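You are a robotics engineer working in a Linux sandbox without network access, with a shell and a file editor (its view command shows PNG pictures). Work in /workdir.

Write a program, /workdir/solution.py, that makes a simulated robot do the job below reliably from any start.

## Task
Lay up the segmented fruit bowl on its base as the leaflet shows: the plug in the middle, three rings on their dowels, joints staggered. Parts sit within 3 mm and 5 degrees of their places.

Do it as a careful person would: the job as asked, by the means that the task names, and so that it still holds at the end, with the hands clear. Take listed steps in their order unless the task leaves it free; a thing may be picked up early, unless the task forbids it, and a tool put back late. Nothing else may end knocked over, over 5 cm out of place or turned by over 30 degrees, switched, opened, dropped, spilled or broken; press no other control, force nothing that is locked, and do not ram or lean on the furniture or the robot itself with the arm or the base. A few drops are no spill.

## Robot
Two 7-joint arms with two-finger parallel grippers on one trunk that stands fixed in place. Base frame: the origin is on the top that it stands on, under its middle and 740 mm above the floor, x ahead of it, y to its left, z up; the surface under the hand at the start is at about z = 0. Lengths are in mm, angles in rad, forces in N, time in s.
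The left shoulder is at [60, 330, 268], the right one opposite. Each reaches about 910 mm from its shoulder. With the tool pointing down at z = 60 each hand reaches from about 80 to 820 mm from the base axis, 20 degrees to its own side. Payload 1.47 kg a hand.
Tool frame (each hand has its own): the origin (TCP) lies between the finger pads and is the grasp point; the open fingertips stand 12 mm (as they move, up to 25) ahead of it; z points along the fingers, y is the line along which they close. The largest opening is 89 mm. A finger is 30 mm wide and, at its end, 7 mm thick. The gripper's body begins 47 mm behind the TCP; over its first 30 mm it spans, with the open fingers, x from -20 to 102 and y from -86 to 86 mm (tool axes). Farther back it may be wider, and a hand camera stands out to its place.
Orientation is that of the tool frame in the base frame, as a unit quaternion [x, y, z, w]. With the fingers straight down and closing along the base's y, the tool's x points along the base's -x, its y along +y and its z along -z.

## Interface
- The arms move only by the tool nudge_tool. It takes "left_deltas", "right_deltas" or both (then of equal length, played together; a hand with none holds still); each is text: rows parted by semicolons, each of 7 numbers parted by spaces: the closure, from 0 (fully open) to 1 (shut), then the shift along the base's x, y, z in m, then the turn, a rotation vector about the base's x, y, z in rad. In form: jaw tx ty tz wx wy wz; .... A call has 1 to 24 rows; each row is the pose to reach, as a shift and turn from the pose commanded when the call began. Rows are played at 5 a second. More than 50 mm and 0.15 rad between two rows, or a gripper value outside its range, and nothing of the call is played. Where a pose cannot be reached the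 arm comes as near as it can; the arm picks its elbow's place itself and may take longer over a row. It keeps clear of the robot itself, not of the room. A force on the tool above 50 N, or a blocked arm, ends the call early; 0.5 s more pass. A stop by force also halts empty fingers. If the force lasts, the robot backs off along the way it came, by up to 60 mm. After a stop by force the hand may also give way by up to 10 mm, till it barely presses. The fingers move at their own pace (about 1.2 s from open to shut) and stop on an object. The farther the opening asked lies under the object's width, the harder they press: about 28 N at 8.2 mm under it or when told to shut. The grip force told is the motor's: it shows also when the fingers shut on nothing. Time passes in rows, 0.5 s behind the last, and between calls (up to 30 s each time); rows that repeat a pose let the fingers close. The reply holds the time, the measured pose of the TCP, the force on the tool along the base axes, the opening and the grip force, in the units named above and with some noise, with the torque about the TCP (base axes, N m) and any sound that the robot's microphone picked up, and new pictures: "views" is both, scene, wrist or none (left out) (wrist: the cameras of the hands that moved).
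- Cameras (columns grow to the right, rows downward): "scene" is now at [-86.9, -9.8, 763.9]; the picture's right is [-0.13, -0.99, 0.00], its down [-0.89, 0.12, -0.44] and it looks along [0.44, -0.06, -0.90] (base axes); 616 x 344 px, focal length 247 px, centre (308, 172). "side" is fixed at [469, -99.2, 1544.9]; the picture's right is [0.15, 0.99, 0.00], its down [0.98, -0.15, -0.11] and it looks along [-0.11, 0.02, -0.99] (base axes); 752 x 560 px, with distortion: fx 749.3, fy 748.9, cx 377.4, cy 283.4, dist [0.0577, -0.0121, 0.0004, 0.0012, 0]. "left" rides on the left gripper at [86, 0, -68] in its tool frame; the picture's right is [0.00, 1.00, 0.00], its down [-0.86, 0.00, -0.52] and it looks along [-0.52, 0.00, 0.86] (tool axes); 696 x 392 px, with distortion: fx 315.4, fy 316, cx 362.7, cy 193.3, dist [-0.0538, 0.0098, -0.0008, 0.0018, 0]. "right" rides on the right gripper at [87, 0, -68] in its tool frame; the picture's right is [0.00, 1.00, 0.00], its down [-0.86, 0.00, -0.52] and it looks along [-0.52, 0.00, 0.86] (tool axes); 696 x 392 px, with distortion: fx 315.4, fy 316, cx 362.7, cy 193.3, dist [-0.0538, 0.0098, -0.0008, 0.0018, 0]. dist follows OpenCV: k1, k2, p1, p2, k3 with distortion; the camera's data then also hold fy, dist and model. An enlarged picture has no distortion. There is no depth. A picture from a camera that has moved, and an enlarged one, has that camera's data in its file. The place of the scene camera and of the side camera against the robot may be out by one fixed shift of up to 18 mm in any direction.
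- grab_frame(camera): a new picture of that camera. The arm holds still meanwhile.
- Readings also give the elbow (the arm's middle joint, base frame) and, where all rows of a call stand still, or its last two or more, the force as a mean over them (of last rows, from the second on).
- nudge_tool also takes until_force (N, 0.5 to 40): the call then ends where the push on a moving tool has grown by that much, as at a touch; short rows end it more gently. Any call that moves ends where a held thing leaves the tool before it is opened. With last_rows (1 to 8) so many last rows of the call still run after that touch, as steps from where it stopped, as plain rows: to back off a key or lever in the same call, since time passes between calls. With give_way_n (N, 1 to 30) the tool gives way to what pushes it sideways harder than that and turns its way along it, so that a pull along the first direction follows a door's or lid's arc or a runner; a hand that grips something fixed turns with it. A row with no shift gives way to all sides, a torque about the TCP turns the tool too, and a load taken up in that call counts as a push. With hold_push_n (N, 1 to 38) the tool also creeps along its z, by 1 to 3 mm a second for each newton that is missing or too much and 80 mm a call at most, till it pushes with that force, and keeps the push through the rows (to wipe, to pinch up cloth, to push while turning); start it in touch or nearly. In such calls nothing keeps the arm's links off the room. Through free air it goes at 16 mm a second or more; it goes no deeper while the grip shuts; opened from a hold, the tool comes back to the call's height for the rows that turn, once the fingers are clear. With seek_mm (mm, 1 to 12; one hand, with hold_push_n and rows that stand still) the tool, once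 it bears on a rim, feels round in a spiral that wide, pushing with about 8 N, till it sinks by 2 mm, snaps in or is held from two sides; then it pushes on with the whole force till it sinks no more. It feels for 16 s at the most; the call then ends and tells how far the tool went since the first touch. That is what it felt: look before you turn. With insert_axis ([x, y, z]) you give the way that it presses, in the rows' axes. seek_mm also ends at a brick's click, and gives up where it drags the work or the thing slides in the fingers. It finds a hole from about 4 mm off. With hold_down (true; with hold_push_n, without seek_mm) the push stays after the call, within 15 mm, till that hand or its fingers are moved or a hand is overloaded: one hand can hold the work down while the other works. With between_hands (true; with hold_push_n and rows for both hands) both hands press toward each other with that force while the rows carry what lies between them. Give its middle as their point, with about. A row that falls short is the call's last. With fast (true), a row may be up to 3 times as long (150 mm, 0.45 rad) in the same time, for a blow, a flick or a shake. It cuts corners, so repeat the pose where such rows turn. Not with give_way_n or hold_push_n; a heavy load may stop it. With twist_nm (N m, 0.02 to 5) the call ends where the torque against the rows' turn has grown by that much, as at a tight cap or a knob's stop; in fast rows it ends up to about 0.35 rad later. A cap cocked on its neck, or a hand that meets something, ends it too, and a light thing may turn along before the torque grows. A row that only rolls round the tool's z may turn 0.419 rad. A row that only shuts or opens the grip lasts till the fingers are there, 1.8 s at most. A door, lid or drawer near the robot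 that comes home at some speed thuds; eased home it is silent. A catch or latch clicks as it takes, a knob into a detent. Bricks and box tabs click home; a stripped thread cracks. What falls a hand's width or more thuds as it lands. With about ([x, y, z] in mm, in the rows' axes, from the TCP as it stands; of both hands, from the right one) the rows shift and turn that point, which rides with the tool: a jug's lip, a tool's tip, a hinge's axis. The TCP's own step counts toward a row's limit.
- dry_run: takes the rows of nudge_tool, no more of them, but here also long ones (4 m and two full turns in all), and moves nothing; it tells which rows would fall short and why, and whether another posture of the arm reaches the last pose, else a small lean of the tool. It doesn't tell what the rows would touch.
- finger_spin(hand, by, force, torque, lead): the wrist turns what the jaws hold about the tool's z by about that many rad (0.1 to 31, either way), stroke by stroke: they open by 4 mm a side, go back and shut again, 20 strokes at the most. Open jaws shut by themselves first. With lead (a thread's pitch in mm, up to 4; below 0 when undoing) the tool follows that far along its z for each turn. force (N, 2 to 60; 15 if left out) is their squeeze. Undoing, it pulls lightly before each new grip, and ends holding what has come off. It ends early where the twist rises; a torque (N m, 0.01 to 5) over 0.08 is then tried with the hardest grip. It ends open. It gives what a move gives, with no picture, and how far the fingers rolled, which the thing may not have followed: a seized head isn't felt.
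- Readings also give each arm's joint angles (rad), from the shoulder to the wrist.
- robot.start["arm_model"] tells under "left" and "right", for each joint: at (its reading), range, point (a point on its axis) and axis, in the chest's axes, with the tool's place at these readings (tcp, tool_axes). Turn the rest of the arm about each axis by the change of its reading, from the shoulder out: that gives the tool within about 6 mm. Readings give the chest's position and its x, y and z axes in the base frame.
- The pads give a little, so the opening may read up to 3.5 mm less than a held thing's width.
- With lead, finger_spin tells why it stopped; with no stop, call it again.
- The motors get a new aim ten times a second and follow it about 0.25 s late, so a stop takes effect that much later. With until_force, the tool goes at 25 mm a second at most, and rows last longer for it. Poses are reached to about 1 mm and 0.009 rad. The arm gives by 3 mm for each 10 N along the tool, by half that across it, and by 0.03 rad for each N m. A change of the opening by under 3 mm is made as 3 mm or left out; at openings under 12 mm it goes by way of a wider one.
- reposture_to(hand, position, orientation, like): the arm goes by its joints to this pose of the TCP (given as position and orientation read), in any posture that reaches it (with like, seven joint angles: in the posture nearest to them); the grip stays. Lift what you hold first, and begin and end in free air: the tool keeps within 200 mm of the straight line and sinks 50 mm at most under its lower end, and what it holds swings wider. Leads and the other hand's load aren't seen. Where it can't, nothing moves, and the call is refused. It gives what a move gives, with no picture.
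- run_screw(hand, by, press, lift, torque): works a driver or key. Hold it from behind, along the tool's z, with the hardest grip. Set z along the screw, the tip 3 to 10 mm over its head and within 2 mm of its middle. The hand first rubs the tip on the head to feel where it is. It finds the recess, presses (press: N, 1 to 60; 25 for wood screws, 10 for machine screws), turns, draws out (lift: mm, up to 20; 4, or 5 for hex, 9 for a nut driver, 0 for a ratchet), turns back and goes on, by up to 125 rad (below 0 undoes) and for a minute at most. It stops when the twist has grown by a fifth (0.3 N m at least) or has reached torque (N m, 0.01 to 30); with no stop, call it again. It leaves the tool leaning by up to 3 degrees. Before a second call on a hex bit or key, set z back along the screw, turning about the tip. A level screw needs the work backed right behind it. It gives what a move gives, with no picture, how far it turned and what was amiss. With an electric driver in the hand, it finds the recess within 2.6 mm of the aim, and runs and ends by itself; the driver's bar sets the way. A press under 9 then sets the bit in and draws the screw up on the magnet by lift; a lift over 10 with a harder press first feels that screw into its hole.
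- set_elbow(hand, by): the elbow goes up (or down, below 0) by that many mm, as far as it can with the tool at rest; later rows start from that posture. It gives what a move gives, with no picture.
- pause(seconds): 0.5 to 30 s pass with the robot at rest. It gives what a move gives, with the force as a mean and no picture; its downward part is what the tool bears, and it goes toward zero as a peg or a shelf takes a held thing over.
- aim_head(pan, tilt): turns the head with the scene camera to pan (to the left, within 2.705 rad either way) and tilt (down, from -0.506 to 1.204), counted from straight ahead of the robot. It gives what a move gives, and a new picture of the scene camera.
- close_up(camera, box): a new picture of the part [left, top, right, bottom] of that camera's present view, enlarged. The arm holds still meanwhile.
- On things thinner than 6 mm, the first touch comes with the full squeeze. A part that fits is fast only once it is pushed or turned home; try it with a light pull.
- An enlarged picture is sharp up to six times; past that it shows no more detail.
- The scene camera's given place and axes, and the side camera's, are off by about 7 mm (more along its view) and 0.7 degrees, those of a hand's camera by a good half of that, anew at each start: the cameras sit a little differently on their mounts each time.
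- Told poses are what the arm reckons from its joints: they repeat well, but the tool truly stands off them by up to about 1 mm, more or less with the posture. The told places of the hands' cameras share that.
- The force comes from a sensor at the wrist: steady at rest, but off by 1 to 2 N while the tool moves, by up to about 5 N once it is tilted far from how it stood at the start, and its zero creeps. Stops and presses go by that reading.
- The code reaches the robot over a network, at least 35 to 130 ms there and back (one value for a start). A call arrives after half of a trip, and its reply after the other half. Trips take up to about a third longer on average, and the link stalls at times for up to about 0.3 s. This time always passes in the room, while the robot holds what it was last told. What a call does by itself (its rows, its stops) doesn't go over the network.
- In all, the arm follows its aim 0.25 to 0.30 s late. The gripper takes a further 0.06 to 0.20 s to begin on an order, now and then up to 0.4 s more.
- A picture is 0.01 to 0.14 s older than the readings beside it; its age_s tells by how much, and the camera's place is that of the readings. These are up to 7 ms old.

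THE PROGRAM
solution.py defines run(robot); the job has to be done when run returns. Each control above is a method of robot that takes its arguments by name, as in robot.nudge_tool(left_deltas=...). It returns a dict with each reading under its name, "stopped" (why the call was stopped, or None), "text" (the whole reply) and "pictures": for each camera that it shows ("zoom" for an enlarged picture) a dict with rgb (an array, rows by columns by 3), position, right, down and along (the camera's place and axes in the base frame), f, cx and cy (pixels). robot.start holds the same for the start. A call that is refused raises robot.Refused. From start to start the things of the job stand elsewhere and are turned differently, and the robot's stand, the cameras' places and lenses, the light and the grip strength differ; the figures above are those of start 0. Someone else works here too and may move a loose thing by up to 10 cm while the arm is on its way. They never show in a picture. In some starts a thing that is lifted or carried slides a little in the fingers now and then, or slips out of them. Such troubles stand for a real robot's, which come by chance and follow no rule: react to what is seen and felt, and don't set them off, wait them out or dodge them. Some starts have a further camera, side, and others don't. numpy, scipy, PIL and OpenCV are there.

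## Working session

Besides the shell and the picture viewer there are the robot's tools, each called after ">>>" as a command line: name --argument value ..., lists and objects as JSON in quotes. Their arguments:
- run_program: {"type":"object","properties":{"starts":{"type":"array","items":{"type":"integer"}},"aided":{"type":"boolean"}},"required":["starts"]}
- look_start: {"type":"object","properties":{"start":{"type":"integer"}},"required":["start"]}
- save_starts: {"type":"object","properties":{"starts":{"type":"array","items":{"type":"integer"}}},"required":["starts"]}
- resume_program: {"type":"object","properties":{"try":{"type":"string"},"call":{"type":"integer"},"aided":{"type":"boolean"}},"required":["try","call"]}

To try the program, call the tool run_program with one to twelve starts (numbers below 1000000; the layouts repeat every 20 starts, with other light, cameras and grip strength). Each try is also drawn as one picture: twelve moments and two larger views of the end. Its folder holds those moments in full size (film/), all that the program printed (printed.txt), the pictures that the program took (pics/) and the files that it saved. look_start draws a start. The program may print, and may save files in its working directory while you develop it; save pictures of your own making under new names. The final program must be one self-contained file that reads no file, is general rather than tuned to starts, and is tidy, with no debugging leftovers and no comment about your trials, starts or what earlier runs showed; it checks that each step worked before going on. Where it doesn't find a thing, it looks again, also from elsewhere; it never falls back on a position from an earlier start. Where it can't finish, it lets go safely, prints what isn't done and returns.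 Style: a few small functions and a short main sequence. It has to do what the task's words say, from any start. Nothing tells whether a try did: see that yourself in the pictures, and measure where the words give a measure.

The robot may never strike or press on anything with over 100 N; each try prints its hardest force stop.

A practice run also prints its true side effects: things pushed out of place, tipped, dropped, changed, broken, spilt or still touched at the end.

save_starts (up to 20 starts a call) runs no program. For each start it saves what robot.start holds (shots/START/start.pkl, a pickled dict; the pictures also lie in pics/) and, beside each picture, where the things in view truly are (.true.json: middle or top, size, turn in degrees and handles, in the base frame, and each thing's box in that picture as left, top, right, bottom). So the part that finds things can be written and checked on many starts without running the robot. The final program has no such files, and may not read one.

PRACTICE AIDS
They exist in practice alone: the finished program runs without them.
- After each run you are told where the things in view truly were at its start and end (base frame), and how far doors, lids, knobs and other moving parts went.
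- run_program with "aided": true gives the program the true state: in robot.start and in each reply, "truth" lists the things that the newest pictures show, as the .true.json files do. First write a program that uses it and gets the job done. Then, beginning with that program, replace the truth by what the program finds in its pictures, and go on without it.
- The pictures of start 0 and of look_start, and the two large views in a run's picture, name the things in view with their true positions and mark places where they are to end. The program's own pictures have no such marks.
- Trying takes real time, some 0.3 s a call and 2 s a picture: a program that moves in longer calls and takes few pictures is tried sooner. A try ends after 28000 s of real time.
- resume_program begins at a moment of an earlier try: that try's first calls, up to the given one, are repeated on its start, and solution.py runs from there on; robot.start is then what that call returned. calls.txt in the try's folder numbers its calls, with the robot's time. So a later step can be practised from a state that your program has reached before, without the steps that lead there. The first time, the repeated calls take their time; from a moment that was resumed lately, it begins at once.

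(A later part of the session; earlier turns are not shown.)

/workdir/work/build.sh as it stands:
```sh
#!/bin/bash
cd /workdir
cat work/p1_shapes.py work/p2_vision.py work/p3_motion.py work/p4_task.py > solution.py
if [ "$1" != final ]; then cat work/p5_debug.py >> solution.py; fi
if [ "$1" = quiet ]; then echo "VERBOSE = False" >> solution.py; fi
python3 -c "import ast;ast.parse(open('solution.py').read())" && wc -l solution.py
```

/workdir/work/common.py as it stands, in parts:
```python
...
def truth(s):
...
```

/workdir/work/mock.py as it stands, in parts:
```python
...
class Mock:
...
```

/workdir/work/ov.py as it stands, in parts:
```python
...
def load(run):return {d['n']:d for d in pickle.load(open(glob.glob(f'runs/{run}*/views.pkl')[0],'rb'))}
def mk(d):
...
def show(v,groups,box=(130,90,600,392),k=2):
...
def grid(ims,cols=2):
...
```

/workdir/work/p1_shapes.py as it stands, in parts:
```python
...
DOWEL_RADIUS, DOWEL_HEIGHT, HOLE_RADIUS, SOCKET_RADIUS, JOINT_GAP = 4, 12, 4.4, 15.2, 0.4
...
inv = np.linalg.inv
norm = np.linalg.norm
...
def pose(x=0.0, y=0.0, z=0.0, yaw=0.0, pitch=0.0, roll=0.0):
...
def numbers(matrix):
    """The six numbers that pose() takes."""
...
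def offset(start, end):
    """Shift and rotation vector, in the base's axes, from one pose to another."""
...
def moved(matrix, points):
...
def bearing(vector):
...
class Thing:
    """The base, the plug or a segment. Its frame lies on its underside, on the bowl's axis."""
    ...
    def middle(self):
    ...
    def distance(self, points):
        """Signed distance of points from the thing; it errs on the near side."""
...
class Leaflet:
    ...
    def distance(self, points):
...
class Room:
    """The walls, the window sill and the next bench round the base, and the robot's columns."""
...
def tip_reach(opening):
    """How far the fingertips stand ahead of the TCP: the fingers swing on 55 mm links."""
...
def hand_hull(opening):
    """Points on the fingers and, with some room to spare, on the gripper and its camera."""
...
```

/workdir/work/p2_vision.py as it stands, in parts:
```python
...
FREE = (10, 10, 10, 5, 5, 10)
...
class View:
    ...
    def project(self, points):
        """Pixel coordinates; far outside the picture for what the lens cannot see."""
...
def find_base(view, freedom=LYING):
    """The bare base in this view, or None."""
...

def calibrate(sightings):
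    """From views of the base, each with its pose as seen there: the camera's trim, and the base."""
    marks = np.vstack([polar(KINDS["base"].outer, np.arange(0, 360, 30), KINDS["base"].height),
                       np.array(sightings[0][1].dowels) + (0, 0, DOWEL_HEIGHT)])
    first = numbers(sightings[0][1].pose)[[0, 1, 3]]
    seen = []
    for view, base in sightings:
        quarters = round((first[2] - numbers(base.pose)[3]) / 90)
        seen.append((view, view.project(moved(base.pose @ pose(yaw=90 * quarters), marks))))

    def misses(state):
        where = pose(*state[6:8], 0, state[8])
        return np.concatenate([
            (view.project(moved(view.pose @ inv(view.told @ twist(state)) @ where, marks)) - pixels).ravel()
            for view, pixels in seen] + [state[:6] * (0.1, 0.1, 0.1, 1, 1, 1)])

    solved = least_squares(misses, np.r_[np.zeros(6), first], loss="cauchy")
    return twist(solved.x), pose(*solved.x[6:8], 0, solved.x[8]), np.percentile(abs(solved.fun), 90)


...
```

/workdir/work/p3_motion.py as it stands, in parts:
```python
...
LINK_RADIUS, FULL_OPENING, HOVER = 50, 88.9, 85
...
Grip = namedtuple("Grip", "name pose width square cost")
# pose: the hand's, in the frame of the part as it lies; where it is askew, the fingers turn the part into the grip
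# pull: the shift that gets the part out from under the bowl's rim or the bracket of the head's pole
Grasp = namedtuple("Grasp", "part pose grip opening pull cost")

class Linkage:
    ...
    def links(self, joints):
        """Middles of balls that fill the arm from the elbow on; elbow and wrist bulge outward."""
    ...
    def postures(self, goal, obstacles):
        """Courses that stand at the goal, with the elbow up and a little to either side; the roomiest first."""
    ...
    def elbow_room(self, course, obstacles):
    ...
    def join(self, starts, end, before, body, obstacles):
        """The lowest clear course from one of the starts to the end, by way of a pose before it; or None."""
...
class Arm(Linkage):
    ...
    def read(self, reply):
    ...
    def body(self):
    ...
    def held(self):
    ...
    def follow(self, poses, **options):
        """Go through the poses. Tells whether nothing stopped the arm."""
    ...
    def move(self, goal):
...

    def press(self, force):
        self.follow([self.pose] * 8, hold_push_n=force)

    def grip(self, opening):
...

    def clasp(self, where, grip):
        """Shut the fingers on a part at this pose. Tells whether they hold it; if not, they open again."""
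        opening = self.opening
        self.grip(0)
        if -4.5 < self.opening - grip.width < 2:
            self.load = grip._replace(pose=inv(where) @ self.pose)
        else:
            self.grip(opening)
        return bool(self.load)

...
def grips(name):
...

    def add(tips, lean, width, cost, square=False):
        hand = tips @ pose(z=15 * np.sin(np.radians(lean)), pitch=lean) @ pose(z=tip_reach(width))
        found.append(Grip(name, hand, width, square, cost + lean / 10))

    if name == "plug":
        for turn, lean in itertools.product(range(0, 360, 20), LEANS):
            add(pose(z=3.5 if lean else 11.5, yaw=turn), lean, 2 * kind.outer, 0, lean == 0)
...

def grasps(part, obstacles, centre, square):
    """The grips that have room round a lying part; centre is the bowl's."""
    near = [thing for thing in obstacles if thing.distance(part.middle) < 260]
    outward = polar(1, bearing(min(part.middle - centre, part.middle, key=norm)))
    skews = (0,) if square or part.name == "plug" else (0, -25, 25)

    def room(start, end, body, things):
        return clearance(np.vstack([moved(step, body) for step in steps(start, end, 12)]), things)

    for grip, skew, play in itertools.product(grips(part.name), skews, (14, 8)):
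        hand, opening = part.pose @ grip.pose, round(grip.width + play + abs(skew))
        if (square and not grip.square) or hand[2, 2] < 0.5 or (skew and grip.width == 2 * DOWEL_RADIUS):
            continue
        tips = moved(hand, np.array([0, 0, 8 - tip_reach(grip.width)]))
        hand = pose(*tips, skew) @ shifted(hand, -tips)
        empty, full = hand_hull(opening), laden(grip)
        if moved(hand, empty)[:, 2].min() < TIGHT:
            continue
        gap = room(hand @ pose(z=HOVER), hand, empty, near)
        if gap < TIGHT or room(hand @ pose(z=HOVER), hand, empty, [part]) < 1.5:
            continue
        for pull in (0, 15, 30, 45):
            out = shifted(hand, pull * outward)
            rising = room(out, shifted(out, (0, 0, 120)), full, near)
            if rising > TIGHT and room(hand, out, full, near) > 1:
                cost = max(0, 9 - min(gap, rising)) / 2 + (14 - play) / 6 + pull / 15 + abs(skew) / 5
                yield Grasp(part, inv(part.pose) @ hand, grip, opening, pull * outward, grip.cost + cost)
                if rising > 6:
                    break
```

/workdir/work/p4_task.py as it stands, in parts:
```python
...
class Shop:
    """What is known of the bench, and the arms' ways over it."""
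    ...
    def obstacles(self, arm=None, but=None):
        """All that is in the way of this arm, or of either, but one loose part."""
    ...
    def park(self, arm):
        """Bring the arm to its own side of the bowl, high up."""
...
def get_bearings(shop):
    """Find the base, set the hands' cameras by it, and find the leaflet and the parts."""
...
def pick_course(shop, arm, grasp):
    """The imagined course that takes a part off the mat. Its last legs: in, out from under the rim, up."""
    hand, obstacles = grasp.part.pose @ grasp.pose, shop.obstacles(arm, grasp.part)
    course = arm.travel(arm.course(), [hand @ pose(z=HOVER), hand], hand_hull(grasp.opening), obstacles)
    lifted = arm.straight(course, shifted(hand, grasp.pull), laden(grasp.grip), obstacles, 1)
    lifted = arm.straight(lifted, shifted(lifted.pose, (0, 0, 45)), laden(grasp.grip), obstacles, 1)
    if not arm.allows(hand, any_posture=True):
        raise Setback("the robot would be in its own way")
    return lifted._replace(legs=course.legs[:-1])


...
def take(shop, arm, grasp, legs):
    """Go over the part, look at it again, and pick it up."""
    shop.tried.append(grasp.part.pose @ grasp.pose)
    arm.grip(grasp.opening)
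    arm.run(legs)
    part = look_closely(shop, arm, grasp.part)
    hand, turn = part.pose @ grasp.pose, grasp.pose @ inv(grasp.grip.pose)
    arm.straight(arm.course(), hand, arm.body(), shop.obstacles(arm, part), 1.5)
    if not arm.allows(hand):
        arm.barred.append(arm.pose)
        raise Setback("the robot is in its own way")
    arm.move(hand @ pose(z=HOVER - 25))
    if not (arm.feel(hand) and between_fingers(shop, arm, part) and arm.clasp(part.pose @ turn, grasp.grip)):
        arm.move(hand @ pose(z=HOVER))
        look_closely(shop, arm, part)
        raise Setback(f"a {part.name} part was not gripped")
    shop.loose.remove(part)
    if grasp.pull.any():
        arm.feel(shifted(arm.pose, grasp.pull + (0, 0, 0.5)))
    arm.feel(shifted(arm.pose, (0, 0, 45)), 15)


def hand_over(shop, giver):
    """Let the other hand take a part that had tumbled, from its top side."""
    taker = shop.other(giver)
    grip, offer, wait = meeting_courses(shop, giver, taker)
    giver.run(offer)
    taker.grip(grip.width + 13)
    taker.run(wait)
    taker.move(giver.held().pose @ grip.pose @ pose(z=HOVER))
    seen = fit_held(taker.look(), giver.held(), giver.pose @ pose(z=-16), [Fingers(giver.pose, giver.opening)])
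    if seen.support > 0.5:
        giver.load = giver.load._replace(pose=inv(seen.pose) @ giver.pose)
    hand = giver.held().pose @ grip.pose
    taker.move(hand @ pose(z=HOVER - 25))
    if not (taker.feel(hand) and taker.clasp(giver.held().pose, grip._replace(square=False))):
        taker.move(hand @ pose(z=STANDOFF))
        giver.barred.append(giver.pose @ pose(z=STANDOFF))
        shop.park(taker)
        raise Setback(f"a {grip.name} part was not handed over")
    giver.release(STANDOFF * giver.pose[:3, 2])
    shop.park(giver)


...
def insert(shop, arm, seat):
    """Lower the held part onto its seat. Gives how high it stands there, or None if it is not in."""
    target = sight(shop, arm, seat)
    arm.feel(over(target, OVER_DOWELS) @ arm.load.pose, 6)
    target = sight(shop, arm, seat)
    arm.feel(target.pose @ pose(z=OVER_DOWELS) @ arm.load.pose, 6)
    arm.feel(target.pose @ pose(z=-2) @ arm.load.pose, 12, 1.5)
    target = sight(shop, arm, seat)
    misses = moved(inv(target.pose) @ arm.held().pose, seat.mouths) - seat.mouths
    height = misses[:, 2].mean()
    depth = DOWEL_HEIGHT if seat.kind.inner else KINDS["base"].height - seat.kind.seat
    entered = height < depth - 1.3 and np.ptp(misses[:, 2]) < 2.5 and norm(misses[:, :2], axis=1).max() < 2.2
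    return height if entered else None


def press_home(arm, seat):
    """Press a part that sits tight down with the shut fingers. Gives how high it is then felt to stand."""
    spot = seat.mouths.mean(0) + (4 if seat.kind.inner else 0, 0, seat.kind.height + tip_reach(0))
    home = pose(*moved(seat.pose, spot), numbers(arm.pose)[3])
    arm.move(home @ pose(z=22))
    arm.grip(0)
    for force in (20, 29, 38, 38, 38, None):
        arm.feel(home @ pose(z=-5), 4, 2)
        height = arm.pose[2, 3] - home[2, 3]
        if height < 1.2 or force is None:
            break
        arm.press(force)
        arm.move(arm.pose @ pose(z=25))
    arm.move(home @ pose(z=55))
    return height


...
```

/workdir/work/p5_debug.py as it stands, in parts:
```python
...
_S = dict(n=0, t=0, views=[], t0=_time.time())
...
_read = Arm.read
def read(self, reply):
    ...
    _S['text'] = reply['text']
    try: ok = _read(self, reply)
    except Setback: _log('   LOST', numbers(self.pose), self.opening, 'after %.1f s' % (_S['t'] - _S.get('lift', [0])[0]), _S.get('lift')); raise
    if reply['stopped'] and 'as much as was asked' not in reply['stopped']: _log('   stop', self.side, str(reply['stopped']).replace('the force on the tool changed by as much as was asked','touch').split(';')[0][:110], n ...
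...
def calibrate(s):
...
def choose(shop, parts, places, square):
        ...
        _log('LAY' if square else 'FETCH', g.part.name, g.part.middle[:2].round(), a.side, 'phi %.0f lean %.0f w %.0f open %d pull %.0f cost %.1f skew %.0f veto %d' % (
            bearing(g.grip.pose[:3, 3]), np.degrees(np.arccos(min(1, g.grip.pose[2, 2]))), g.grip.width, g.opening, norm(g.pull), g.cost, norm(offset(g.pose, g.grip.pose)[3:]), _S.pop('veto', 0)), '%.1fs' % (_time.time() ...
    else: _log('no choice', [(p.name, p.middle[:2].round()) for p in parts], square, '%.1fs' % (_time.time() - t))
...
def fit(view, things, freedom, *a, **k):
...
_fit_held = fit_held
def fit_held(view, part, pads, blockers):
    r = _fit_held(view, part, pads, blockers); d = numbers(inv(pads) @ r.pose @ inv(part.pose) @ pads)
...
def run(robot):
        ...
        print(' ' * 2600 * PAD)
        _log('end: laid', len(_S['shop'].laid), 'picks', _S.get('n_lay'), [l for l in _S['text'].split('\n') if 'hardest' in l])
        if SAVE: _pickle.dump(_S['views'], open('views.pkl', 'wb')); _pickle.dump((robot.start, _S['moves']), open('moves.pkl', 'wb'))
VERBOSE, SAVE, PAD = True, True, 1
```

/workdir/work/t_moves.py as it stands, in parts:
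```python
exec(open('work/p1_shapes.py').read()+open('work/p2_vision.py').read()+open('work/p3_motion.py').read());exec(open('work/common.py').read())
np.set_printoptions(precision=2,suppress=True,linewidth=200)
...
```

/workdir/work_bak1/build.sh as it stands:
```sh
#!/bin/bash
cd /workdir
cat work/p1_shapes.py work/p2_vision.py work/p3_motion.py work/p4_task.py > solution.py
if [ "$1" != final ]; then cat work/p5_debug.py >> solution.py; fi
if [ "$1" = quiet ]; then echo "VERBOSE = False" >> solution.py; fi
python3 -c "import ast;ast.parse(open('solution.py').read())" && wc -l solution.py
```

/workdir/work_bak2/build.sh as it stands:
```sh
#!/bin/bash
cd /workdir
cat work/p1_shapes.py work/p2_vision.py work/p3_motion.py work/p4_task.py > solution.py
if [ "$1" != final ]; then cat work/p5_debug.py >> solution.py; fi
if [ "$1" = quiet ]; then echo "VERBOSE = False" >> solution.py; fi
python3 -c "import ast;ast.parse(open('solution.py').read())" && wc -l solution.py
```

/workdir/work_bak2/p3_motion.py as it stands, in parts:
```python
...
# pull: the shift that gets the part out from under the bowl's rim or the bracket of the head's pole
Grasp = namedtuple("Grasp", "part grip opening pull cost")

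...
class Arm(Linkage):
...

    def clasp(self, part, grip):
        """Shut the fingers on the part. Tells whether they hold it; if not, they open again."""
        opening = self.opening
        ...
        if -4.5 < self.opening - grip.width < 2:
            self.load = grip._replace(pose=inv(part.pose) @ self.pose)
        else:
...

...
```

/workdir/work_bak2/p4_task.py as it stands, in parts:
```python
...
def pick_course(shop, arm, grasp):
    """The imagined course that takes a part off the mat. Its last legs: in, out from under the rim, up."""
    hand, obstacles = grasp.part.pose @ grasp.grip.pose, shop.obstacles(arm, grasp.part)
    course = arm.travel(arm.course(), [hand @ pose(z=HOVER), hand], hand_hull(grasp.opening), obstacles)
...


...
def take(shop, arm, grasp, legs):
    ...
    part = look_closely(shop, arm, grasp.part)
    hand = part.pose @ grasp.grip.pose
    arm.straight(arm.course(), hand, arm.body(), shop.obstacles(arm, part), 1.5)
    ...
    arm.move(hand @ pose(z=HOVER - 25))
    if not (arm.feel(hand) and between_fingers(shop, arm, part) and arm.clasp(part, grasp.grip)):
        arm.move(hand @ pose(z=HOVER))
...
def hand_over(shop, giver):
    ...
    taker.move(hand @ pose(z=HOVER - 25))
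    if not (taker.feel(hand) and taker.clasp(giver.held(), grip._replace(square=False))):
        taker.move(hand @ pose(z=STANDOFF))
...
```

```bash
cd /workdir && cat > work/sub.py <<'E'
def sub(f,*pairs):
    p='/workdir/work/'+f;s=open(p).read()
    for a,b in pairs:
        assert s.count(a)==1,(f,a,s.count(a))
        s=s.replace(a,b)
    open(p,'w').write(s)
E
python3 - <<'E'
exec(open('/workdir/work/sub.py').read())
sub('p3_motion.py',('''    def press(self, force):
        self.follow([self.pose] * 8, hold_push_n=force)
''','''    def press(self, force, **options):
        """Push along the fingers with this force, then ease off."""
        self.follow([self.pose] * 8, hold_push_n=force, **options)
        self.move(self.pose @ pose(z=0.25 * force))
'''))
sub('p4_task.py',('''12, 1.5)
''','''12, 1.5)
    if seat.name == "plug":
        arm.press(15, give_way_n=2)  # lets its chamfer find the socket
'''),('arm.move(arm.pose @ pose(z=25))','arm.move(arm.pose @ pose(z=12))'))
E
cat > work/t_col.py <<'E'
exec(open('/workdir/work/mock.py').read().split("if __name__=='__main__'")[0])
import collections
s=12;PARTS,LEAF=truth(s);LEAF.width+=8;BASE=BASES[s];LOG=[]
r=Mock(pickle.load(open(f'/workdir/shots/{s}/start.pkl','rb')));shop=Shop(r);get_bearings(shop)
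for a in shop.arms:shop.park(a)
part=min(shop.loose,key=lambda p:norm(p.middle[:2]-(185,-317)))
for label,obs in (('all',shop.obstacles(but=part)),('alone',[shop.room,shop.leaflet,shop.base])):
  if label=='alone':shop.loose=[part]
  G=sorted(grasps(part,obs,shop.base.middle,False),key=lambda g:g.cost);print(label,len(G));k=0
  for g in G:
    hand=part.pose@g.pose;H=hand_hull(g.opening);body=moved(hand,H[(H[:,2]>=45)&(H[:,0]>-60)]);d=norm(body[:,:2]-(60,-330),axis=1).min()
    if d<92:continue
    res=[]
    for arm in shop.arms:
        try:pick_course(shop,arm,g);res.append('ok')
        except Setback as e:
            P=arm.postures(hand,shop.obstacles(arm,part));res.append('nopost' if not P else 'elbow' if arm.elbow_room(P[0],shop.obstacles(arm,part))<0 else 'way')
    k+=1
    if k<16:print('phi %.0f lean %.0f skew %.0f yaw %.0f o%d c%.1f col %.0f'%(bearing(g.grip.pose[:3,3]),numbers(hand)[4],offset(part.pose@g.grip.pose,hand)[5],numbers(hand)[3],g.opening,g.cost,d),res)
E
python3 work/t_col.py
```

```text
all 39
alone 39
```

```bash
cd /workdir && sed -i "s/if d<92:continue/if d<60:continue/; s/for label,obs in .*/for label,obs in (('all',shop.obstacles(but=part)),):/; s/k<16/k<40/" work/t_col.py && python3 work/t_col.py | cut -c1-90 | sort | uniq | head -40
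```

```text
all 39
phi -1 lean 45 skew 0 yaw 74 o47 c5.5 col 87 ['way', 'nopost']
phi -13 lean 45 skew 0 yaw 62 o47 c6.5 col 86 ['way', 'nopost']
phi -16 lean 30 skew 0 yaw 62 o41 c6.0 col 73 ['way', 'nopost']
phi -16 lean 30 skew 0 yaw 62 o47 c5.2 col 73 ['way', 'nopost']
phi -20 lean 15 skew -25 yaw 37 o72 c10.0 col 77 ['elbow', 'nopost']
phi -20 lean 15 skew -25 yaw 37 o72 c12.7 col 77 ['elbow', 'nopost']
phi -23 lean 45 skew 0 yaw 52 o47 c7.3 col 84 ['way', 'nopost']
phi -26 lean 30 skew 0 yaw 52 o41 c8.2 col 70 ['way', 'nopost']
phi -26 lean 30 skew 0 yaw 52 o47 c7.2 col 70 ['way', 'nopost']
phi -35 lean 45 skew 25 yaw -93 o66 c15.1 col 68 ['nopost', 'nopost']
phi -36 lean 55 skew 25 yaw -93 o66 c15.2 col 76 ['nopost', 'nopost']
phi -36 lean 55 skew 25 yaw -93 o72 c15.5 col 76 ['nopost', 'nopost']
phi -4 lean 30 skew 0 yaw 74 o41 c5.0 col 75 ['way', 'nopost']
phi -4 lean 30 skew 0 yaw 74 o47 c4.0 col 75 ['way', 'nopost']
phi -8 lean 15 skew -25 yaw 49 o72 c7.5 col 79 ['elbow', 'nopost']
phi 11 lean 45 skew 0 yaw 86 o47 c4.5 col 87 ['way', 'nopost']
phi 13 lean 45 skew 0 yaw -70 o47 c7.0 col 72 ['nopost', 'ok']
phi 16 lean 30 skew 0 yaw -70 o41 c9.0 col 67 ['nopost', 'nopost']
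phi 20 lean 15 skew 25 yaw -45 o72 c10.9 col 68 ['elbow', 'nopost']
phi 20 lean 30 skew 0 yaw 98 o41 c5.0 col 76 ['way', 'nopost']
phi 20 lean 30 skew 0 yaw 98 o47 c4.0 col 74 ['way', 'nopost']
phi 23 lean 45 skew 0 yaw -60 o47 c7.3 col 77 ['nopost', 'nopost']
phi 23 lean 45 skew 0 yaw 98 o47 c5.5 col 85 ['way', 'nopost']
phi 26 lean 30 skew 0 yaw -60 o41 c8.1 col 71 ['nopost', 'nopost']
phi 26 lean 30 skew 0 yaw -60 o47 c8.3 col 68 ['nopost', 'nopost']
phi 30 lean 15 skew 25 yaw -35 o72 c9.8 col 72 ['elbow', 'nopost']
phi 32 lean 30 skew 0 yaw 110 o41 c6.0 col 74 ['way', 'nopost']
phi 32 lean 30 skew 0 yaw 110 o47 c5.7 col 72 ['way', 'nopost']
phi 35 lean 45 skew 0 yaw 110 o47 c6.5 col 81 ['way', 'nopost']
phi 36 lean 55 skew 0 yaw 110 o47 c7.5 col 88 ['way', 'nopost']
phi 4 lean 15 skew -25 yaw 61 o72 c9.4 col 80 ['elbow', 'nopost']
phi 42 lean 30 skew 0 yaw 120 o41 c7.7 col 71 ['way', 'nopost']
phi 42 lean 30 skew 0 yaw 120 o47 c7.9 col 69 ['way', 'nopost']
phi 45 lean 45 skew 0 yaw 120 o41 c8.3 col 80 ['way', 'nopost']
phi 45 lean 45 skew 0 yaw 120 o47 c7.3 col 77 ['way', 'nopost']
phi 46 lean 55 skew 0 yaw 120 o41 c10.0 col 85 ['way', 'nopost']
phi 46 lean 55 skew 0 yaw 120 o47 c9.0 col 83 ['way', 'nopost']
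phi 8 lean 30 skew 0 yaw 86 o41 c4.0 col 77 ['way', 'nopost']
phi 8 lean 30 skew 0 yaw 86 o47 c3.0 col 76 ['way', 'nopost']
```

```bash
cd /workdir && python3 - <<'E'
exec(open('/workdir/work/sub.py').read())
old=open('work_bak2/p3_motion.py').read();s=open('work/p3_motion.py').read()
s=s[:s.index('def grasps(part')]+old[old.index('def grasps(part'):]
open('work/p3_motion.py','w').write(s)
sub('p3_motion.py',
('''# pose: the hand's, in the frame of the part as it lies; where it is askew, the fingers turn the part into the grip
''',''),('"part pose grip opening','"part grip opening'),
('''    def add(tips, lean, width, cost, square=False):
        hand = tips @ pose(z=15 * np.sin(np.radians(lean)), pitch=lean) @ pose(z=tip_reach(width))
        found.append(Grip(name, hand, width, square, cost + lean / 10))
''','''    def add(tips, lean, width, cost, square=False):
        for roll in (0, -12, 12) if width > 2 * DOWEL_RADIUS and kind.inner else (0,):
            rise = 15 * np.sin(np.radians(lean)) + abs(roll) / 2 * np.cos(np.radians(lean))
            hand = tips @ pose(z=rise, pitch=lean, roll=roll) @ pose(z=tip_reach(width))
            found.append(Grip(name, hand, width + abs(roll) / 5, square and not roll, cost + lean / 10 + abs(roll) / 2.5))
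'''),
('''    def clasp(self, where, grip):
        """Shut the fingers on a part at this pose. Tells''','''    def clasp(self, part, grip):
        """Shut the fingers on the part. Tells'''),('inv(where) @ self.pose)','inv(part.pose) @ self.pose)'))
s=open('work/p4_task.py').read().replace('@ grasp.pose','@ grasp.grip.pose');open('work/p4_task.py','w').write(s)
sub('p4_task.py',('hand, turn = part.pose @ grasp.grip.pose, grasp.pose @ inv(grasp.grip.pose)','hand = part.pose @ grasp.grip.pose'),
('arm.clasp(part.pose @ turn,','arm.clasp(part,'),('giver.held().pose, grip._','giver.held(), grip._'))
sub('p5_debug.py',("skew %.0f","roll %.0f"),("norm(offset(g.pose, g.grip.pose)[3:])","numbers(g.grip.pose)[5]"))
E
sed -i "s/g\.pose/g.grip.pose/; s/offset(part.pose@g.grip.pose,hand)\[5\]/numbers(hand)[5]/; s/if d<60/if d<92/" work/t_col.py && python3 work/t_col.py | cut -c1-90 | sort | uniq | head -40
```

```text
all 131
phi -14 lean 45 skew 12 yaw 62 o50 c11.3 col 102 ['way', 'nopost']
phi -2 lean 45 skew 12 yaw 74 o50 c10.3 col 103 ['ok', 'ok']
phi -24 lean 45 skew 12 yaw 52 o50 c12.1 col 100 ['way', 'nopost']
phi 10 lean 45 skew 12 yaw 86 o50 c9.3 col 104 ['ok', 'ok']
phi 19 lean 30 skew 12 yaw 98 o44 c9.8 col 92 ['ok', 'ok']
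phi 22 lean 45 skew 12 yaw 98 o50 c10.3 col 103 ['ok', 'ok']
phi 24 lean 45 skew -12 yaw -60 o50 c12.1 col 95 ['nopost', 'ok']
phi 34 lean 45 skew 12 yaw 110 o50 c13.2 col 99 ['ok', 'ok']
phi 44 lean 45 skew 12 yaw 120 o44 c13.1 col 97 ['ok', 'ok']
phi 44 lean 45 skew 12 yaw 120 o50 c13.1 col 95 ['ok', 'ok']
phi 46 lean 55 skew 12 yaw 120 o44 c14.1 col 104 ['elbow', 'ok']
phi 46 lean 55 skew 12 yaw 120 o50 c14.1 col 102 ['elbow', 'ok']
phi 7 lean 30 skew 12 yaw 86 o44 c8.8 col 93 ['ok', 'ok']
```

```bash
cd /workdir && work/build.sh && cat > work/t_cal.py <<'E'
exec(open('work/ov.py').read().split("if __name__")[0])
np.set_printoptions(precision=1,suppress=True,linewidth=200)
D=load(sys.argv[1]);S=[];ims=[]
for n in range(int(sys.argv[2]),int(sys.argv[3])):
    v,_,_=mk(D[n]);b=find_base(v,FREE)
    if b:
        S.append((v,b));print(n,numbers(b.pose),'sup %.2f'%fit(v,[b],FREE,(),(1.5,1)).support)
        c=v.project(b.middle+(0,0,26)).astype(int);x,y=np.clip(c,(130,110),(696-130,392-110));ims.append(show(v,[([b],(255,0,0))],(x-130,y-110,x+130,y+110),2))
t,w,e=calibrate(S);print(e,[numbers(inv(w)@v.told@t@inv(v.pose)@b.pose) for v,b in S]);grid(ims,3)
E
python3 work/t_cal.py 027_start52 5 10
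```

```text
1609 solution.py
5 [ 300.2 -140.5   12.8    0.2   -0.2    0.2] sup 0.93
6 [ 301.3 -143.4   11.2   -1.3    1.5    0.8] sup 0.83
7 [ 301.1 -144.1   11.9    0.2    0.    -0.2] sup 0.97
8 [ 299.2 -143.6   12.4    0.2   -0.1    0.2] sup 0.97
9 [ 300.1 -144.1   12.     0.2    0.1   -0. ] sup 0.99
1.038998451081937 [array([-0.4,  0.3,  0.8,  0.1, -0.3, -0. ]), array([-0.8, -0.9, -1. , -1.5,  1.6,  0.7]), array([-0.1, -0. , -0.3,  0.1,  0.2, -0.1]), array([ 0.1,  0.3,  0.4,  0.1, -0.2,  0.4]), array([-0.1,  0.3, -0. , -0. ,  0.1,  0.2])]
```

>>> run_program --starts '[52,72]'

```text
start 52: the program ran to its end; ended at 722 s after 498 calls; force stops 0; side effects: none; picture: runs/030_start52/film.png
truly, at the start (base frame, mm): yew plug middle [204.0, -130.0, 13.0], turned -122.0 degrees; small birch segment middle [33.0, -147.0, 16.0], turned 159.0 degrees; small birch segment middle [278.0, 238.0, 16.0], turned 15.0 degrees; small birch segment middle [182.0, -490.0, 16.0], turned 151.0 degrees; small birch segment middle [389.0, -352.0, 16.0], turned 15.0 degrees; medium walnut segment middle [83.0, 197.0, 16.0], turned -85.0 degrees; medium walnut segment middle [390.0, -25.0, 16.0], turned -18.0 degrees; medium walnut segment middle [303.0, -333.0, 16.0], turned -5.0 degrees; medium walnut segment middle [472.0, -603.0, 16.0], turned 55.0 degrees; large birch segment middle [238.0, 75.0, 10.0], turned 144.0 degrees; large birch segment middle [461.0, 212.0, 10.0], turned 67.0 degrees; large birch segment middle [175.0, -315.0, 10.0], turned -4.0 degrees; large birch segment middle [298.0, -506.0, 10.0], turned -4.0 degrees; bowl leaflet middle [558.0, -251.0, 133.0], turned -92.0 degrees
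truly, at the end (base frame, mm): yew plug middle [300.0, -144.0, 55.0], turned -82.0 degrees; small birch segment middle [356.0, -143.0, 68.0], turned 0.0 degrees; small birch segment middle [244.0, -143.0, 68.0], turned 180.0 degrees; small birch segment middle [300.0, -199.0, 68.0], turned -90.0 degrees; small birch segment middle [300.0, -87.0, 68.0], turned 90.0 degrees; medium walnut segment middle [251.0, -93.0, 88.0], turned 135.0 degrees; medium walnut segment middle [348.0, -192.0, 88.0], turned -45.0 degrees; medium walnut segment middle [349.0, -94.0, 88.0], turned 44.0 degrees; medium walnut segment middle [250.0, -191.0, 88.0], turned -135.0 degrees; large birch segment middle [380.0, -143.0, 102.0], turned 0.0 degrees; large birch segment middle [219.0, -142.0, 102.0], turned 179.0 degrees; large birch segment middle [299.0, -223.0, 102.0], turned -90.0 degrees; large birch segment middle [300.0, -61.0, 102.0], turned 90.0 degrees; bowl leaflet middle [558.0, -251.0, 133.0], turned -92.0 degrees
                                                                                                                                                                                                                                                                                                                                                                                                                                                                                                                                                                                                                                                                                                                                                                                                                                                                                                                                                                                                                                                                                                                                                                                                                                                                                                                                                                                                                            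                                                                                                                                                                                                                                                                                                                                                                                                                                                                                                                                                                                                                                                                                                                                                                                                                                                                                                                                                                                                                                                                                                                                  
[ 722| 729] end: laid 13 picks 16 []

start 72: the program ran to its end; ended at 719 s after 524 calls; force stops 0; side effects: none; picture: runs/030_start72/film.png
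truly, at the start (base frame, mm): yew plug middle [204.0, -130.0, 13.0], turned -122.0 degrees; small birch segment middle [33.0, -147.0, 16.0], turned 159.0 degrees; small birch segment middle [278.0, 238.0, 16.0], turned 15.0 degrees; small birch segment middle [182.0, -490.0, 16.0], turned 151.0 degrees; small birch segment middle [389.0, -352.0, 16.0], turned 15.0 degrees; medium walnut segment middle [83.0, 197.0, 16.0], turned -85.0 degrees; medium walnut segment middle [390.0, -25.0, 16.0], turned -18.0 degrees; medium walnut segment middle [303.0, -333.0, 16.0], turned -5.0 degrees; medium walnut segment middle [472.0, -603.0, 16.0], turned 55.0 degrees; large birch segment middle [238.0, 75.0, 10.0], turned 144.0 degrees; large birch segment middle [461.0, 212.0, 10.0], turned 67.0 degrees; large birch segment middle [175.0, -315.0, 10.0], turned -4.0 degrees; large birch segment middle [298.0, -506.0, 10.0], turned -4.0 degrees; bowl leaflet middle [558.0, -251.0, 133.0], turned -92.0 degrees
truly, at the end (base frame, mm): yew plug middle [300.0, -143.0, 55.0], turned -82.0 degrees; small birch segment middle [300.0, -87.0, 68.0], turned 90.0 degrees; small birch segment middle [244.0, -143.0, 68.0], turned 180.0 degrees; small birch segment middle [300.0, -199.0, 68.0], turned -90.0 degrees; small birch segment middle [356.0, -143.0, 68.0], turned 0.0 degrees; medium walnut segment middle [252.0, -94.0, 88.0], turned 135.0 degrees; medium walnut segment middle [349.0, -192.0, 88.0], turned -45.0 degrees; medium walnut segment middle [350.0, -94.0, 88.0], turned 45.0 degrees; medium walnut segment middle [252.0, -192.0, 88.0], turned -135.0 degrees; large birch segment middle [381.0, -144.0, 102.0], turned -1.0 degrees; large birch segment middle [300.0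, -224.0, 102.0], turned -91.0 degrees; large birch segment middle [220.0, -142.0, 102.0], turned 180.0 degrees; large birch segment middle [301.0, -62.0, 102.0], turned 90.0 degrees; bowl leaflet middle [558.0, -251.0, 133.0], turned -92.0 degrees
                                                                                                                                                                                                                                                                                                                                                                                                                                                                                                                                                                                                                                                                                                                                                                                                                                                                                                                                                                                                                                                                                                                                                                                                                                                                                                                                                                                                                                                                                                                                                                                                                                                                                                                                                                                                                                                                                                                                                                                                                                                                                                                                                                                                                                       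                                                                                                                                                                                                                                                                                                                       
[ 719| 730] end: laid 13 picks 17 []
```

```bash
cd /workdir && python3 work/rep.py 030 22
```

```text
== 030_start52
[ 148] FETCH large [ 185. -315.] left phi 7 lean 32 w 36 open 50 pull 0 cost 7.8 roll 12 veto 1 4.1s
[ 206] LOST [ 395.4 -351.2 72.6 -74.9 0.1 0.1] 4.8 after 39.7 s (166.2, array([ 191.2, -304. , 82.1]))
a small part slipped out of the right hand
[ 210] note 26 12 missing [] []
[ 237] fit 30 base [-0.3 0.4 0.3 -0.1 -0.1 0. ] 0.61 298
[ 240] fit 31 base [-0. 0.4 0.5 -0.1 -0.1 0. ] 0.62 266
[ 254] note 33 10 missing ['large'] []
[ 270] fit 35 base [-1.3 -0.4 0.1 -0.5 0. 0. ] 0.63 418
[ 272] fit 36 base [-0.7 0.4 -0.2 -0.4 0.1 -0. ] 0.59 379
[ 276] fit 37 base [-1.2 0.1 0.2 -0.4 0.1 0.1] 0.62 356
[ 282] note 39 10 missing [] []
[ 316] fit 43 base [-0.1 1. -0.5 -0.6 -0.1 -0.1] 0.61 484
[ 320] fit 44 base [-0.3 0.8 -0.4 -0.7 -0.1 -0.1] 0.59 426
[ 347] held 48 small [ 0.4 -0.8 0.3 -2.6 0.1 0.4] 0.93 150
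[ 427] REFUSED right [ 364.1 -272.2 166.4 -129.5 -5.2 -35.4] [ 17. 6. -24. 22. 5. 12. -3.] [ 14. -2. -14. 23. 2. 14. -9.] then off by 1
[ 431] REFUSED right [ 248. -203.2 340. -44.9 15. 0. ] [ 18. 0. -19. 23. 3. 15. -10.] [ 12. -10. -5. 24. -1. 16. -15.] then off by 1
[ 460] joints differ right [12. 0. -8. 20. 1. 11. -5.] [ 6. 0. -2. 20. 1. 11. -5.]
[ 495] FETCH medium [ 85. 188.] right phi 13 lean 45 w 38 open 52 pull 0 cost 4.5 roll -0 veto 0 3.6s
[ 722] end: laid 13 picks 16 []
== 030_start72
[ 72] FETCH large [ 185. -315.] left phi 31 lean 32 w 36 open 50 pull 0 cost 9.8 roll 12 veto 14 10.9s
the left arm was stopped on its way
[ 176] pressed 1.3
[ 226] between 29 True 0.55 [ 0.2 0. -0. ]
[ 254] joints differ left [12. 0. 3. 23. -0. 9. 24.] [ 7. 0. 7. 23. -0. 9. 25.]
[ 297] between 41 False 0.11 [0. 0. 0.]
[ 299] note 42 8 missing ['small'] []
a small part is not where it was
[ 304] note 43 9 missing [] []
[ 409] REFUSED right [ 362.6 -272.8 165.5 -129.3 -5.4 -35.6] [ 17. 6. -24. 22. 5. 12. -3.] [ 14. -2. -14. 23. 2. 14. -9.] then off by 1
[ 413] REFUSED right [ 248. -204.6 340. -44.7 15. 0. ] [ 18. 0. -18. 23. 3. 15. -10.] [ 12. -10. -5. 24. -1. 16. -15.] then off by 1
[ 471] FETCH medium [ 84. 188.] right phi 13 lean 45 w 38 open 52 pull 0 cost 4.5 roll -0 veto 0 3.4s
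[ 537] between 71 False 0.39 [0. 0. 0.]
a medium part was not gripped
[ 632] between 86 True 0.59 [-0.4 -0.2 -0. ]
[ 719] end: laid 13 picks 17 []
```

View /workdir/runs/030_start72/film.png

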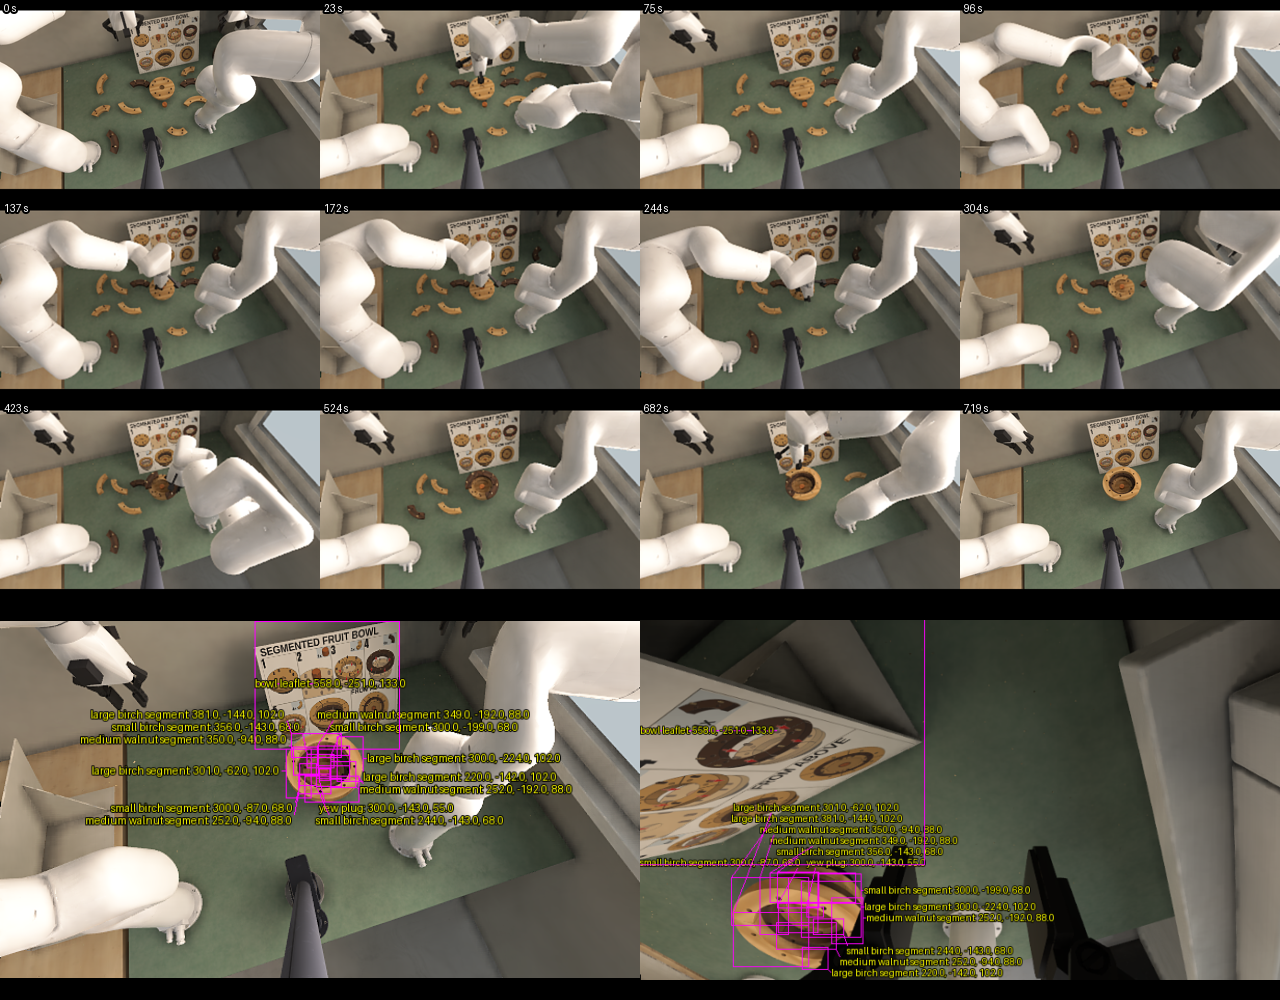

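```bash
cd /workdir && sed -n 4,9p runs/030_start72/printed.txt | cut -c1-200; cat work/mv2.py; awk '$2>80 && $2<125' runs/030_start72/calls.txt | grep -v dry_run | tr '\n' ';' | cut -c1-900
```

```text
[  72|  76] FETCH large [ 185. -315.] left phi 31 lean 32 w 36 open 50 pull 0 cost 9.8 roll 12 veto 14 10.9s
the left arm was stopped on its way
[ 113| 101] LAY plug [ 203. -131.] left phi 0 lean 0 w 30 open 44 pull 0 cost 1.4 roll 0 veto 0 0.5s
[ 140| 122]   insert 3.8 [ 300. -143.   54.] [-0.3 -1.1  3.5  0.2 -0.3  0.1] [ 0.9 -3.   6.5] w 29.6
[ 176| 151]   pressed 1.3
[ 180| 156] LAY small [ 396. -350.] right phi 0 lean 0 w 38 open 52 pull 0 cost 0.0 roll 0 veto 0 1.3s
exec(''.join(open(f'/workdir/work/{f}.py').read() for f in('p1_shapes','p2_vision','p3_motion','common')))
np.set_printoptions(precision=1,suppress=True,linewidth=200)
start,moves=pickle.load(open(glob.glob(f'/workdir/runs/{sys.argv[1]}/moves.pkl')[0],'rb'))
a,b=int(sys.argv[2]),int(sys.argv[3]) if len(sys.argv)>3 else None
for side,j0,p0,poses,j1,p1,ok in moves[a:b]:
    print(side[0],len(poses),'->',numbers(poses[-1])[:3],'got',numbers(p1),ok)
53 80.5 s reposture_to;54 82.2 s reposture_to;55 83.4 s nudge_tool;56 84.3 s nudge_tool;57 84.4 s grab_frame;59 85.9 s nudge_tool;60 89.1 s nudge_tool;61 89.1 s grab_frame;62 91.0 s nudge_tool;63 93.5 s nudge_tool;64 94.9 s nudge_tool;65 96.3 s nudge_tool;66 97.5 s nudge_tool;67 99.7 s reposture_to;68 101.6 s reposture_to;69 102.6 s nudge_tool;70 106.0 s nudge_tool;71 107.6 s nudge_tool;72 108.8 s nudge_tool;73 109.8 s nudge_tool;74 113.4 s reposture_to;76 115.0 s nudge_tool;77 117.8 s reposture_to;78 118.5 s nudge_tool;79 118.6 s grab_frame;81 120.6 s nudge_tool;82 123.8 s nudge_tool;83 123.9 s grab_frame;
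```

```bash
cd /workdir && python3 - <<'E'
exec(''.join(open(f'/workdir/work/{f}.py').read() for f in('p1_shapes','p2_vision','p3_motion','common')))
np.set_printoptions(precision=1,suppress=True,linewidth=200)
start,moves=pickle.load(open('/workdir/runs/030_start72/moves.pkl','rb'))
k=next(i for i,m in enumerate(moves) if m[5][2,3]<45)
for side,j0,p0,poses,j1,p1,ok in moves[k-1:k+12]:
    print(side[0],len(poses),'from',numbers(p0)[:3],'->',numbers(poses[-1]),'off',offset(poses[-1],p1),ok)
E
```

```text
l 1 from [ 181.5 -219.7  108.7] -> [ 181.9 -233.3   87.8  110.2   30.    12. ] off [ 0.  -0.5  0.6  0.2 -0.  -0.3] True
l 13 from [ 181.9 -233.8   88.4] -> [ 180.3 -265.2   37.   110.2   30.    12. ] off [ 0.5  0.1 -0.4  0.2  0.  -0.1] True
l 3 from [ 180.8 -265.1   36.6] -> [ 180.8 -265.1   36.6  110.    29.8   11.9] off [ 0.2  0.1  1.3 -0.1 -0.2  0.3] True
l 10 from [ 181.  -265.    37.9] -> [ 181.  -265.    82.9  110.2   29.9   11.8] off [ 1.  -0.7 -2.6  0.4 -0.5  0.5] True
l 2 from [ 182.  -265.7   80.3] -> [ 221.  -243.2   80.3  110.4   29.7   11.1] off [-2.2  0.9  1.5 -0.4  0.5 -0.6] True
l 4 from [ 218.8 -242.3   81.8] -> [ 221.  -243.2  200.   110.4   29.7   11.1] off [ 0.6  0.6 -8.7 -0.3 -0.1 -0.1] True
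l 2 from [ 221.6 -242.6  191.3] -> [ 260.6 -220.1  191.3  110.4   30.    11.2] off [-0.1 -0.2  0.3  0.   0.   0. ] True
l 2 from [357.3  87.9 149.6] -> [ 357.8   87.1   87.9 -110.9   29.9   11.8] off [ 0.8 -1.   0.3 -0.   0.1 -0.1] True
l 14 from [358.6  86.1  88.2] -> [ 359.9   85.    34.9 -110.9   29.9   11.8] off [-0.7 -0.4  7.7  0.3  0.1  0.2] False
l 3 from [359.2  84.6  42.6] -> [ 359.2   84.6   42.6 -110.8   30.1   11.5] off [ 0.2  0.9  0.  -0.2 -0.1 -0.1] True
l 2 from [359.4  85.5  42.6] -> [ 359.4   85.5   97.6 -110.8   30.    11.7] off [-0.2  0.   0.8  0.   0.   0. ] True
l 2 from [359.2  85.5  98.4] -> [ 359.2   85.5  150.  -110.8   30.    11.7] off [-0.1 -0.4 -0.8  0.   0.   0. ] True
l 3 from [469.8 257.5 320.1] -> [469.8 257.5 320.1 169.9   0.1   0.2] off [ 0.  -0.1 -0.2  0.1 -0.   0. ] True
```

```bash
cd /workdir && cat >> work/t_cal.py <<'E'
for _ in range(2):
    for v,b in S:
        g=Thing('base',v.pose@inv(v.told@t)@w);r=fit(v,[g],FREE,(),(2,1.5,1));o=fit(v,[b],FREE,(),(1,))
        print('%.2f>%.2f'%(o.support,r.support),end=' ');b.pose=r.pose
    t,w,e=calibrate(S);print(e,offset(np.eye(4),t).round(2).tolist(),numbers(w))
E
python3 work/t_cal.py 027_start52 5 10 | tail -2; python3 work/t_cal.py 027_start52 5 9 | tail -2;python3 work/t_cal.py 027_start52 1 5 | tail -3;  python3 work/t_cal.py 027_start41 1 5 | tail -3; grep -h calib runs/02[27]*/printed.txt | sed 's/.*err//' | sort -n | tr '\n' ' '
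```

```text
0.92>0.92 0.60>0.96 0.96>0.97 0.97>0.97 0.99>0.99 0.29388090456363614 [-0.2, -5.72, 10.78, -0.02, -0.25, 0.12] [ 300.5 -142.7    0.    -0.     0.     0. ]
0.92>0.93 0.96>0.95 0.97>0.96 0.97>0.97 0.99>0.99 0.2981482081374338 [-0.2, -5.72, 10.79, -0.02, -0.25, 0.11] [ 300.5 -142.7    0.     0.     0.     0. ]
0.92>0.92 0.60>0.96 0.96>0.96 0.97>0.97 0.2851833207033536 [-0.16, -5.62, 10.79, 0.0, -0.26, 0.13] [ 300.5 -142.8    0.    -0.     0.     0. ]
0.92>0.92 0.96>0.96 0.97>0.97 0.97>0.97 0.2987208055773749 [-0.21, -5.63, 10.8, -0.0, -0.25, 0.11] [ 300.4 -142.8    0.     0.     0.     0. ]
0.28030070820281594 [array([-0.1, -0. ,  0.9,  0. , -0.2,  0.2]), array([ 0.1,  0. , -0.1, -0. , -0.2,  0. ]), array([-0. , -0. , -0.2,  0.1, -0. , -0.2]), array([ 0.1,  0. ,  0.3, -0.1,  0.2, -0.1])]
0.78>0.77 0.78>0.79 0.82>0.82 0.83>0.82 0.30944577653932015 [1.2, -0.45, 1.06, 0.06, -0.04, 0.0] [ 299.9 -143.1    0.    -0.1    0.     0. ]
0.77>0.78 0.78>0.78 0.82>0.82 0.82>0.82 0.30257474848730226 [1.17, -0.44, 1.06, 0.06, -0.04, 0.0] [ 299.9 -143.1    0.    -0.1    0.     0. ]
0.15655412659063472 [array([-0.4, -0.1,  0.7,  0. ,  0.2, -0.2]), array([ 0. , -0.2,  0. , -0. , -0. , -0.2]), array([ 0.2, -0.1,  0.1,  0. , -0.1, -0.1]), array([-0.2, -0.4, -0.4, -0. ,  0. , -0.3])]
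0.93>0.92 0.90>0.90 0.94>0.94 0.98>0.98 0.16058326073070184 [-0.4, 2.94, -1.61, 0.26, -0.46, 0.06] [ 350.2 -193.4    0.     0.     0.     0. ]
0.93>0.93 0.90>0.90 0.94>0.93 0.97>0.98 0.15987090585937835 [-0.39, 2.94, -1.61, 0.26, -0.46, 0.07] [ 350.2 -193.4    0.     0.     0.     0. ]
 0.16  0.18  0.18  0.18  0.19  0.20  0.21  0.22  0.23  0.23  0.24  0.24  0.27  0.27  0.27  0.28  0.28  0.29  0.30  0.30  0.30  0.30  0.30  0.31  0.33  0.33  0.34  0.39  0.40  0.46  0.50  1.04  1.49 
```

```bash
cd /workdir && python3 - <<'E'
exec(open('/workdir/work/sub.py').read())
sub('p2_vision.py',('''def calibrate(sightings):
    """From views of the base, each with its pose as seen there: the camera's trim, and the base."""''','''def reconcile(sightings):
    """From views of the base, each with its pose as seen there: the camera's trim, the base, and the error."""'''),
('''def fit_held(view''','''def calibrate(sightings):
    """The same, after each view has been fitted anew from what all of them say."""
    trim, where, _ = reconcile(sightings)
    for view, base in sightings:
        base.pose = view.pose @ inv(view.told @ trim) @ where
        base.pose = fit(view, [base], FREE, (), (2, 1.5, 1)).pose
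    return reconcile(sightings)


def fit_held(view'''))
sub('p5_debug.py',('''    try: ok = _read(self, reply)
''','''    try:
        ok = _read(self, reply); shop = _S.get('shop')
        if getattr(shop, 'leaflet', None) and shop.leaflet.width < 500:
            pts = self.links(self.joints)
            for nm, o in (('room', Room(shop.base, [])), ('leaf', shop.leaflet)):
                g = min(o.distance(pts).min() - LINK_RADIUS, o.distance(moved(self.pose, hand_hull(40))).min())
                if g < _S.get('gap', (99,))[0]: _S['gap'] = (round(g), nm, self.side, _S['t'])
'''),("""'picks', _S.get('n_lay'), [l for l in _S['text'].split('\\n') if 'hardest' in l])""","""'picks', _S.get('n_lay'), 'gap', *_S.get('gap', ()))"""))
E
work/build.sh
```

```text
1624 solution.py
```

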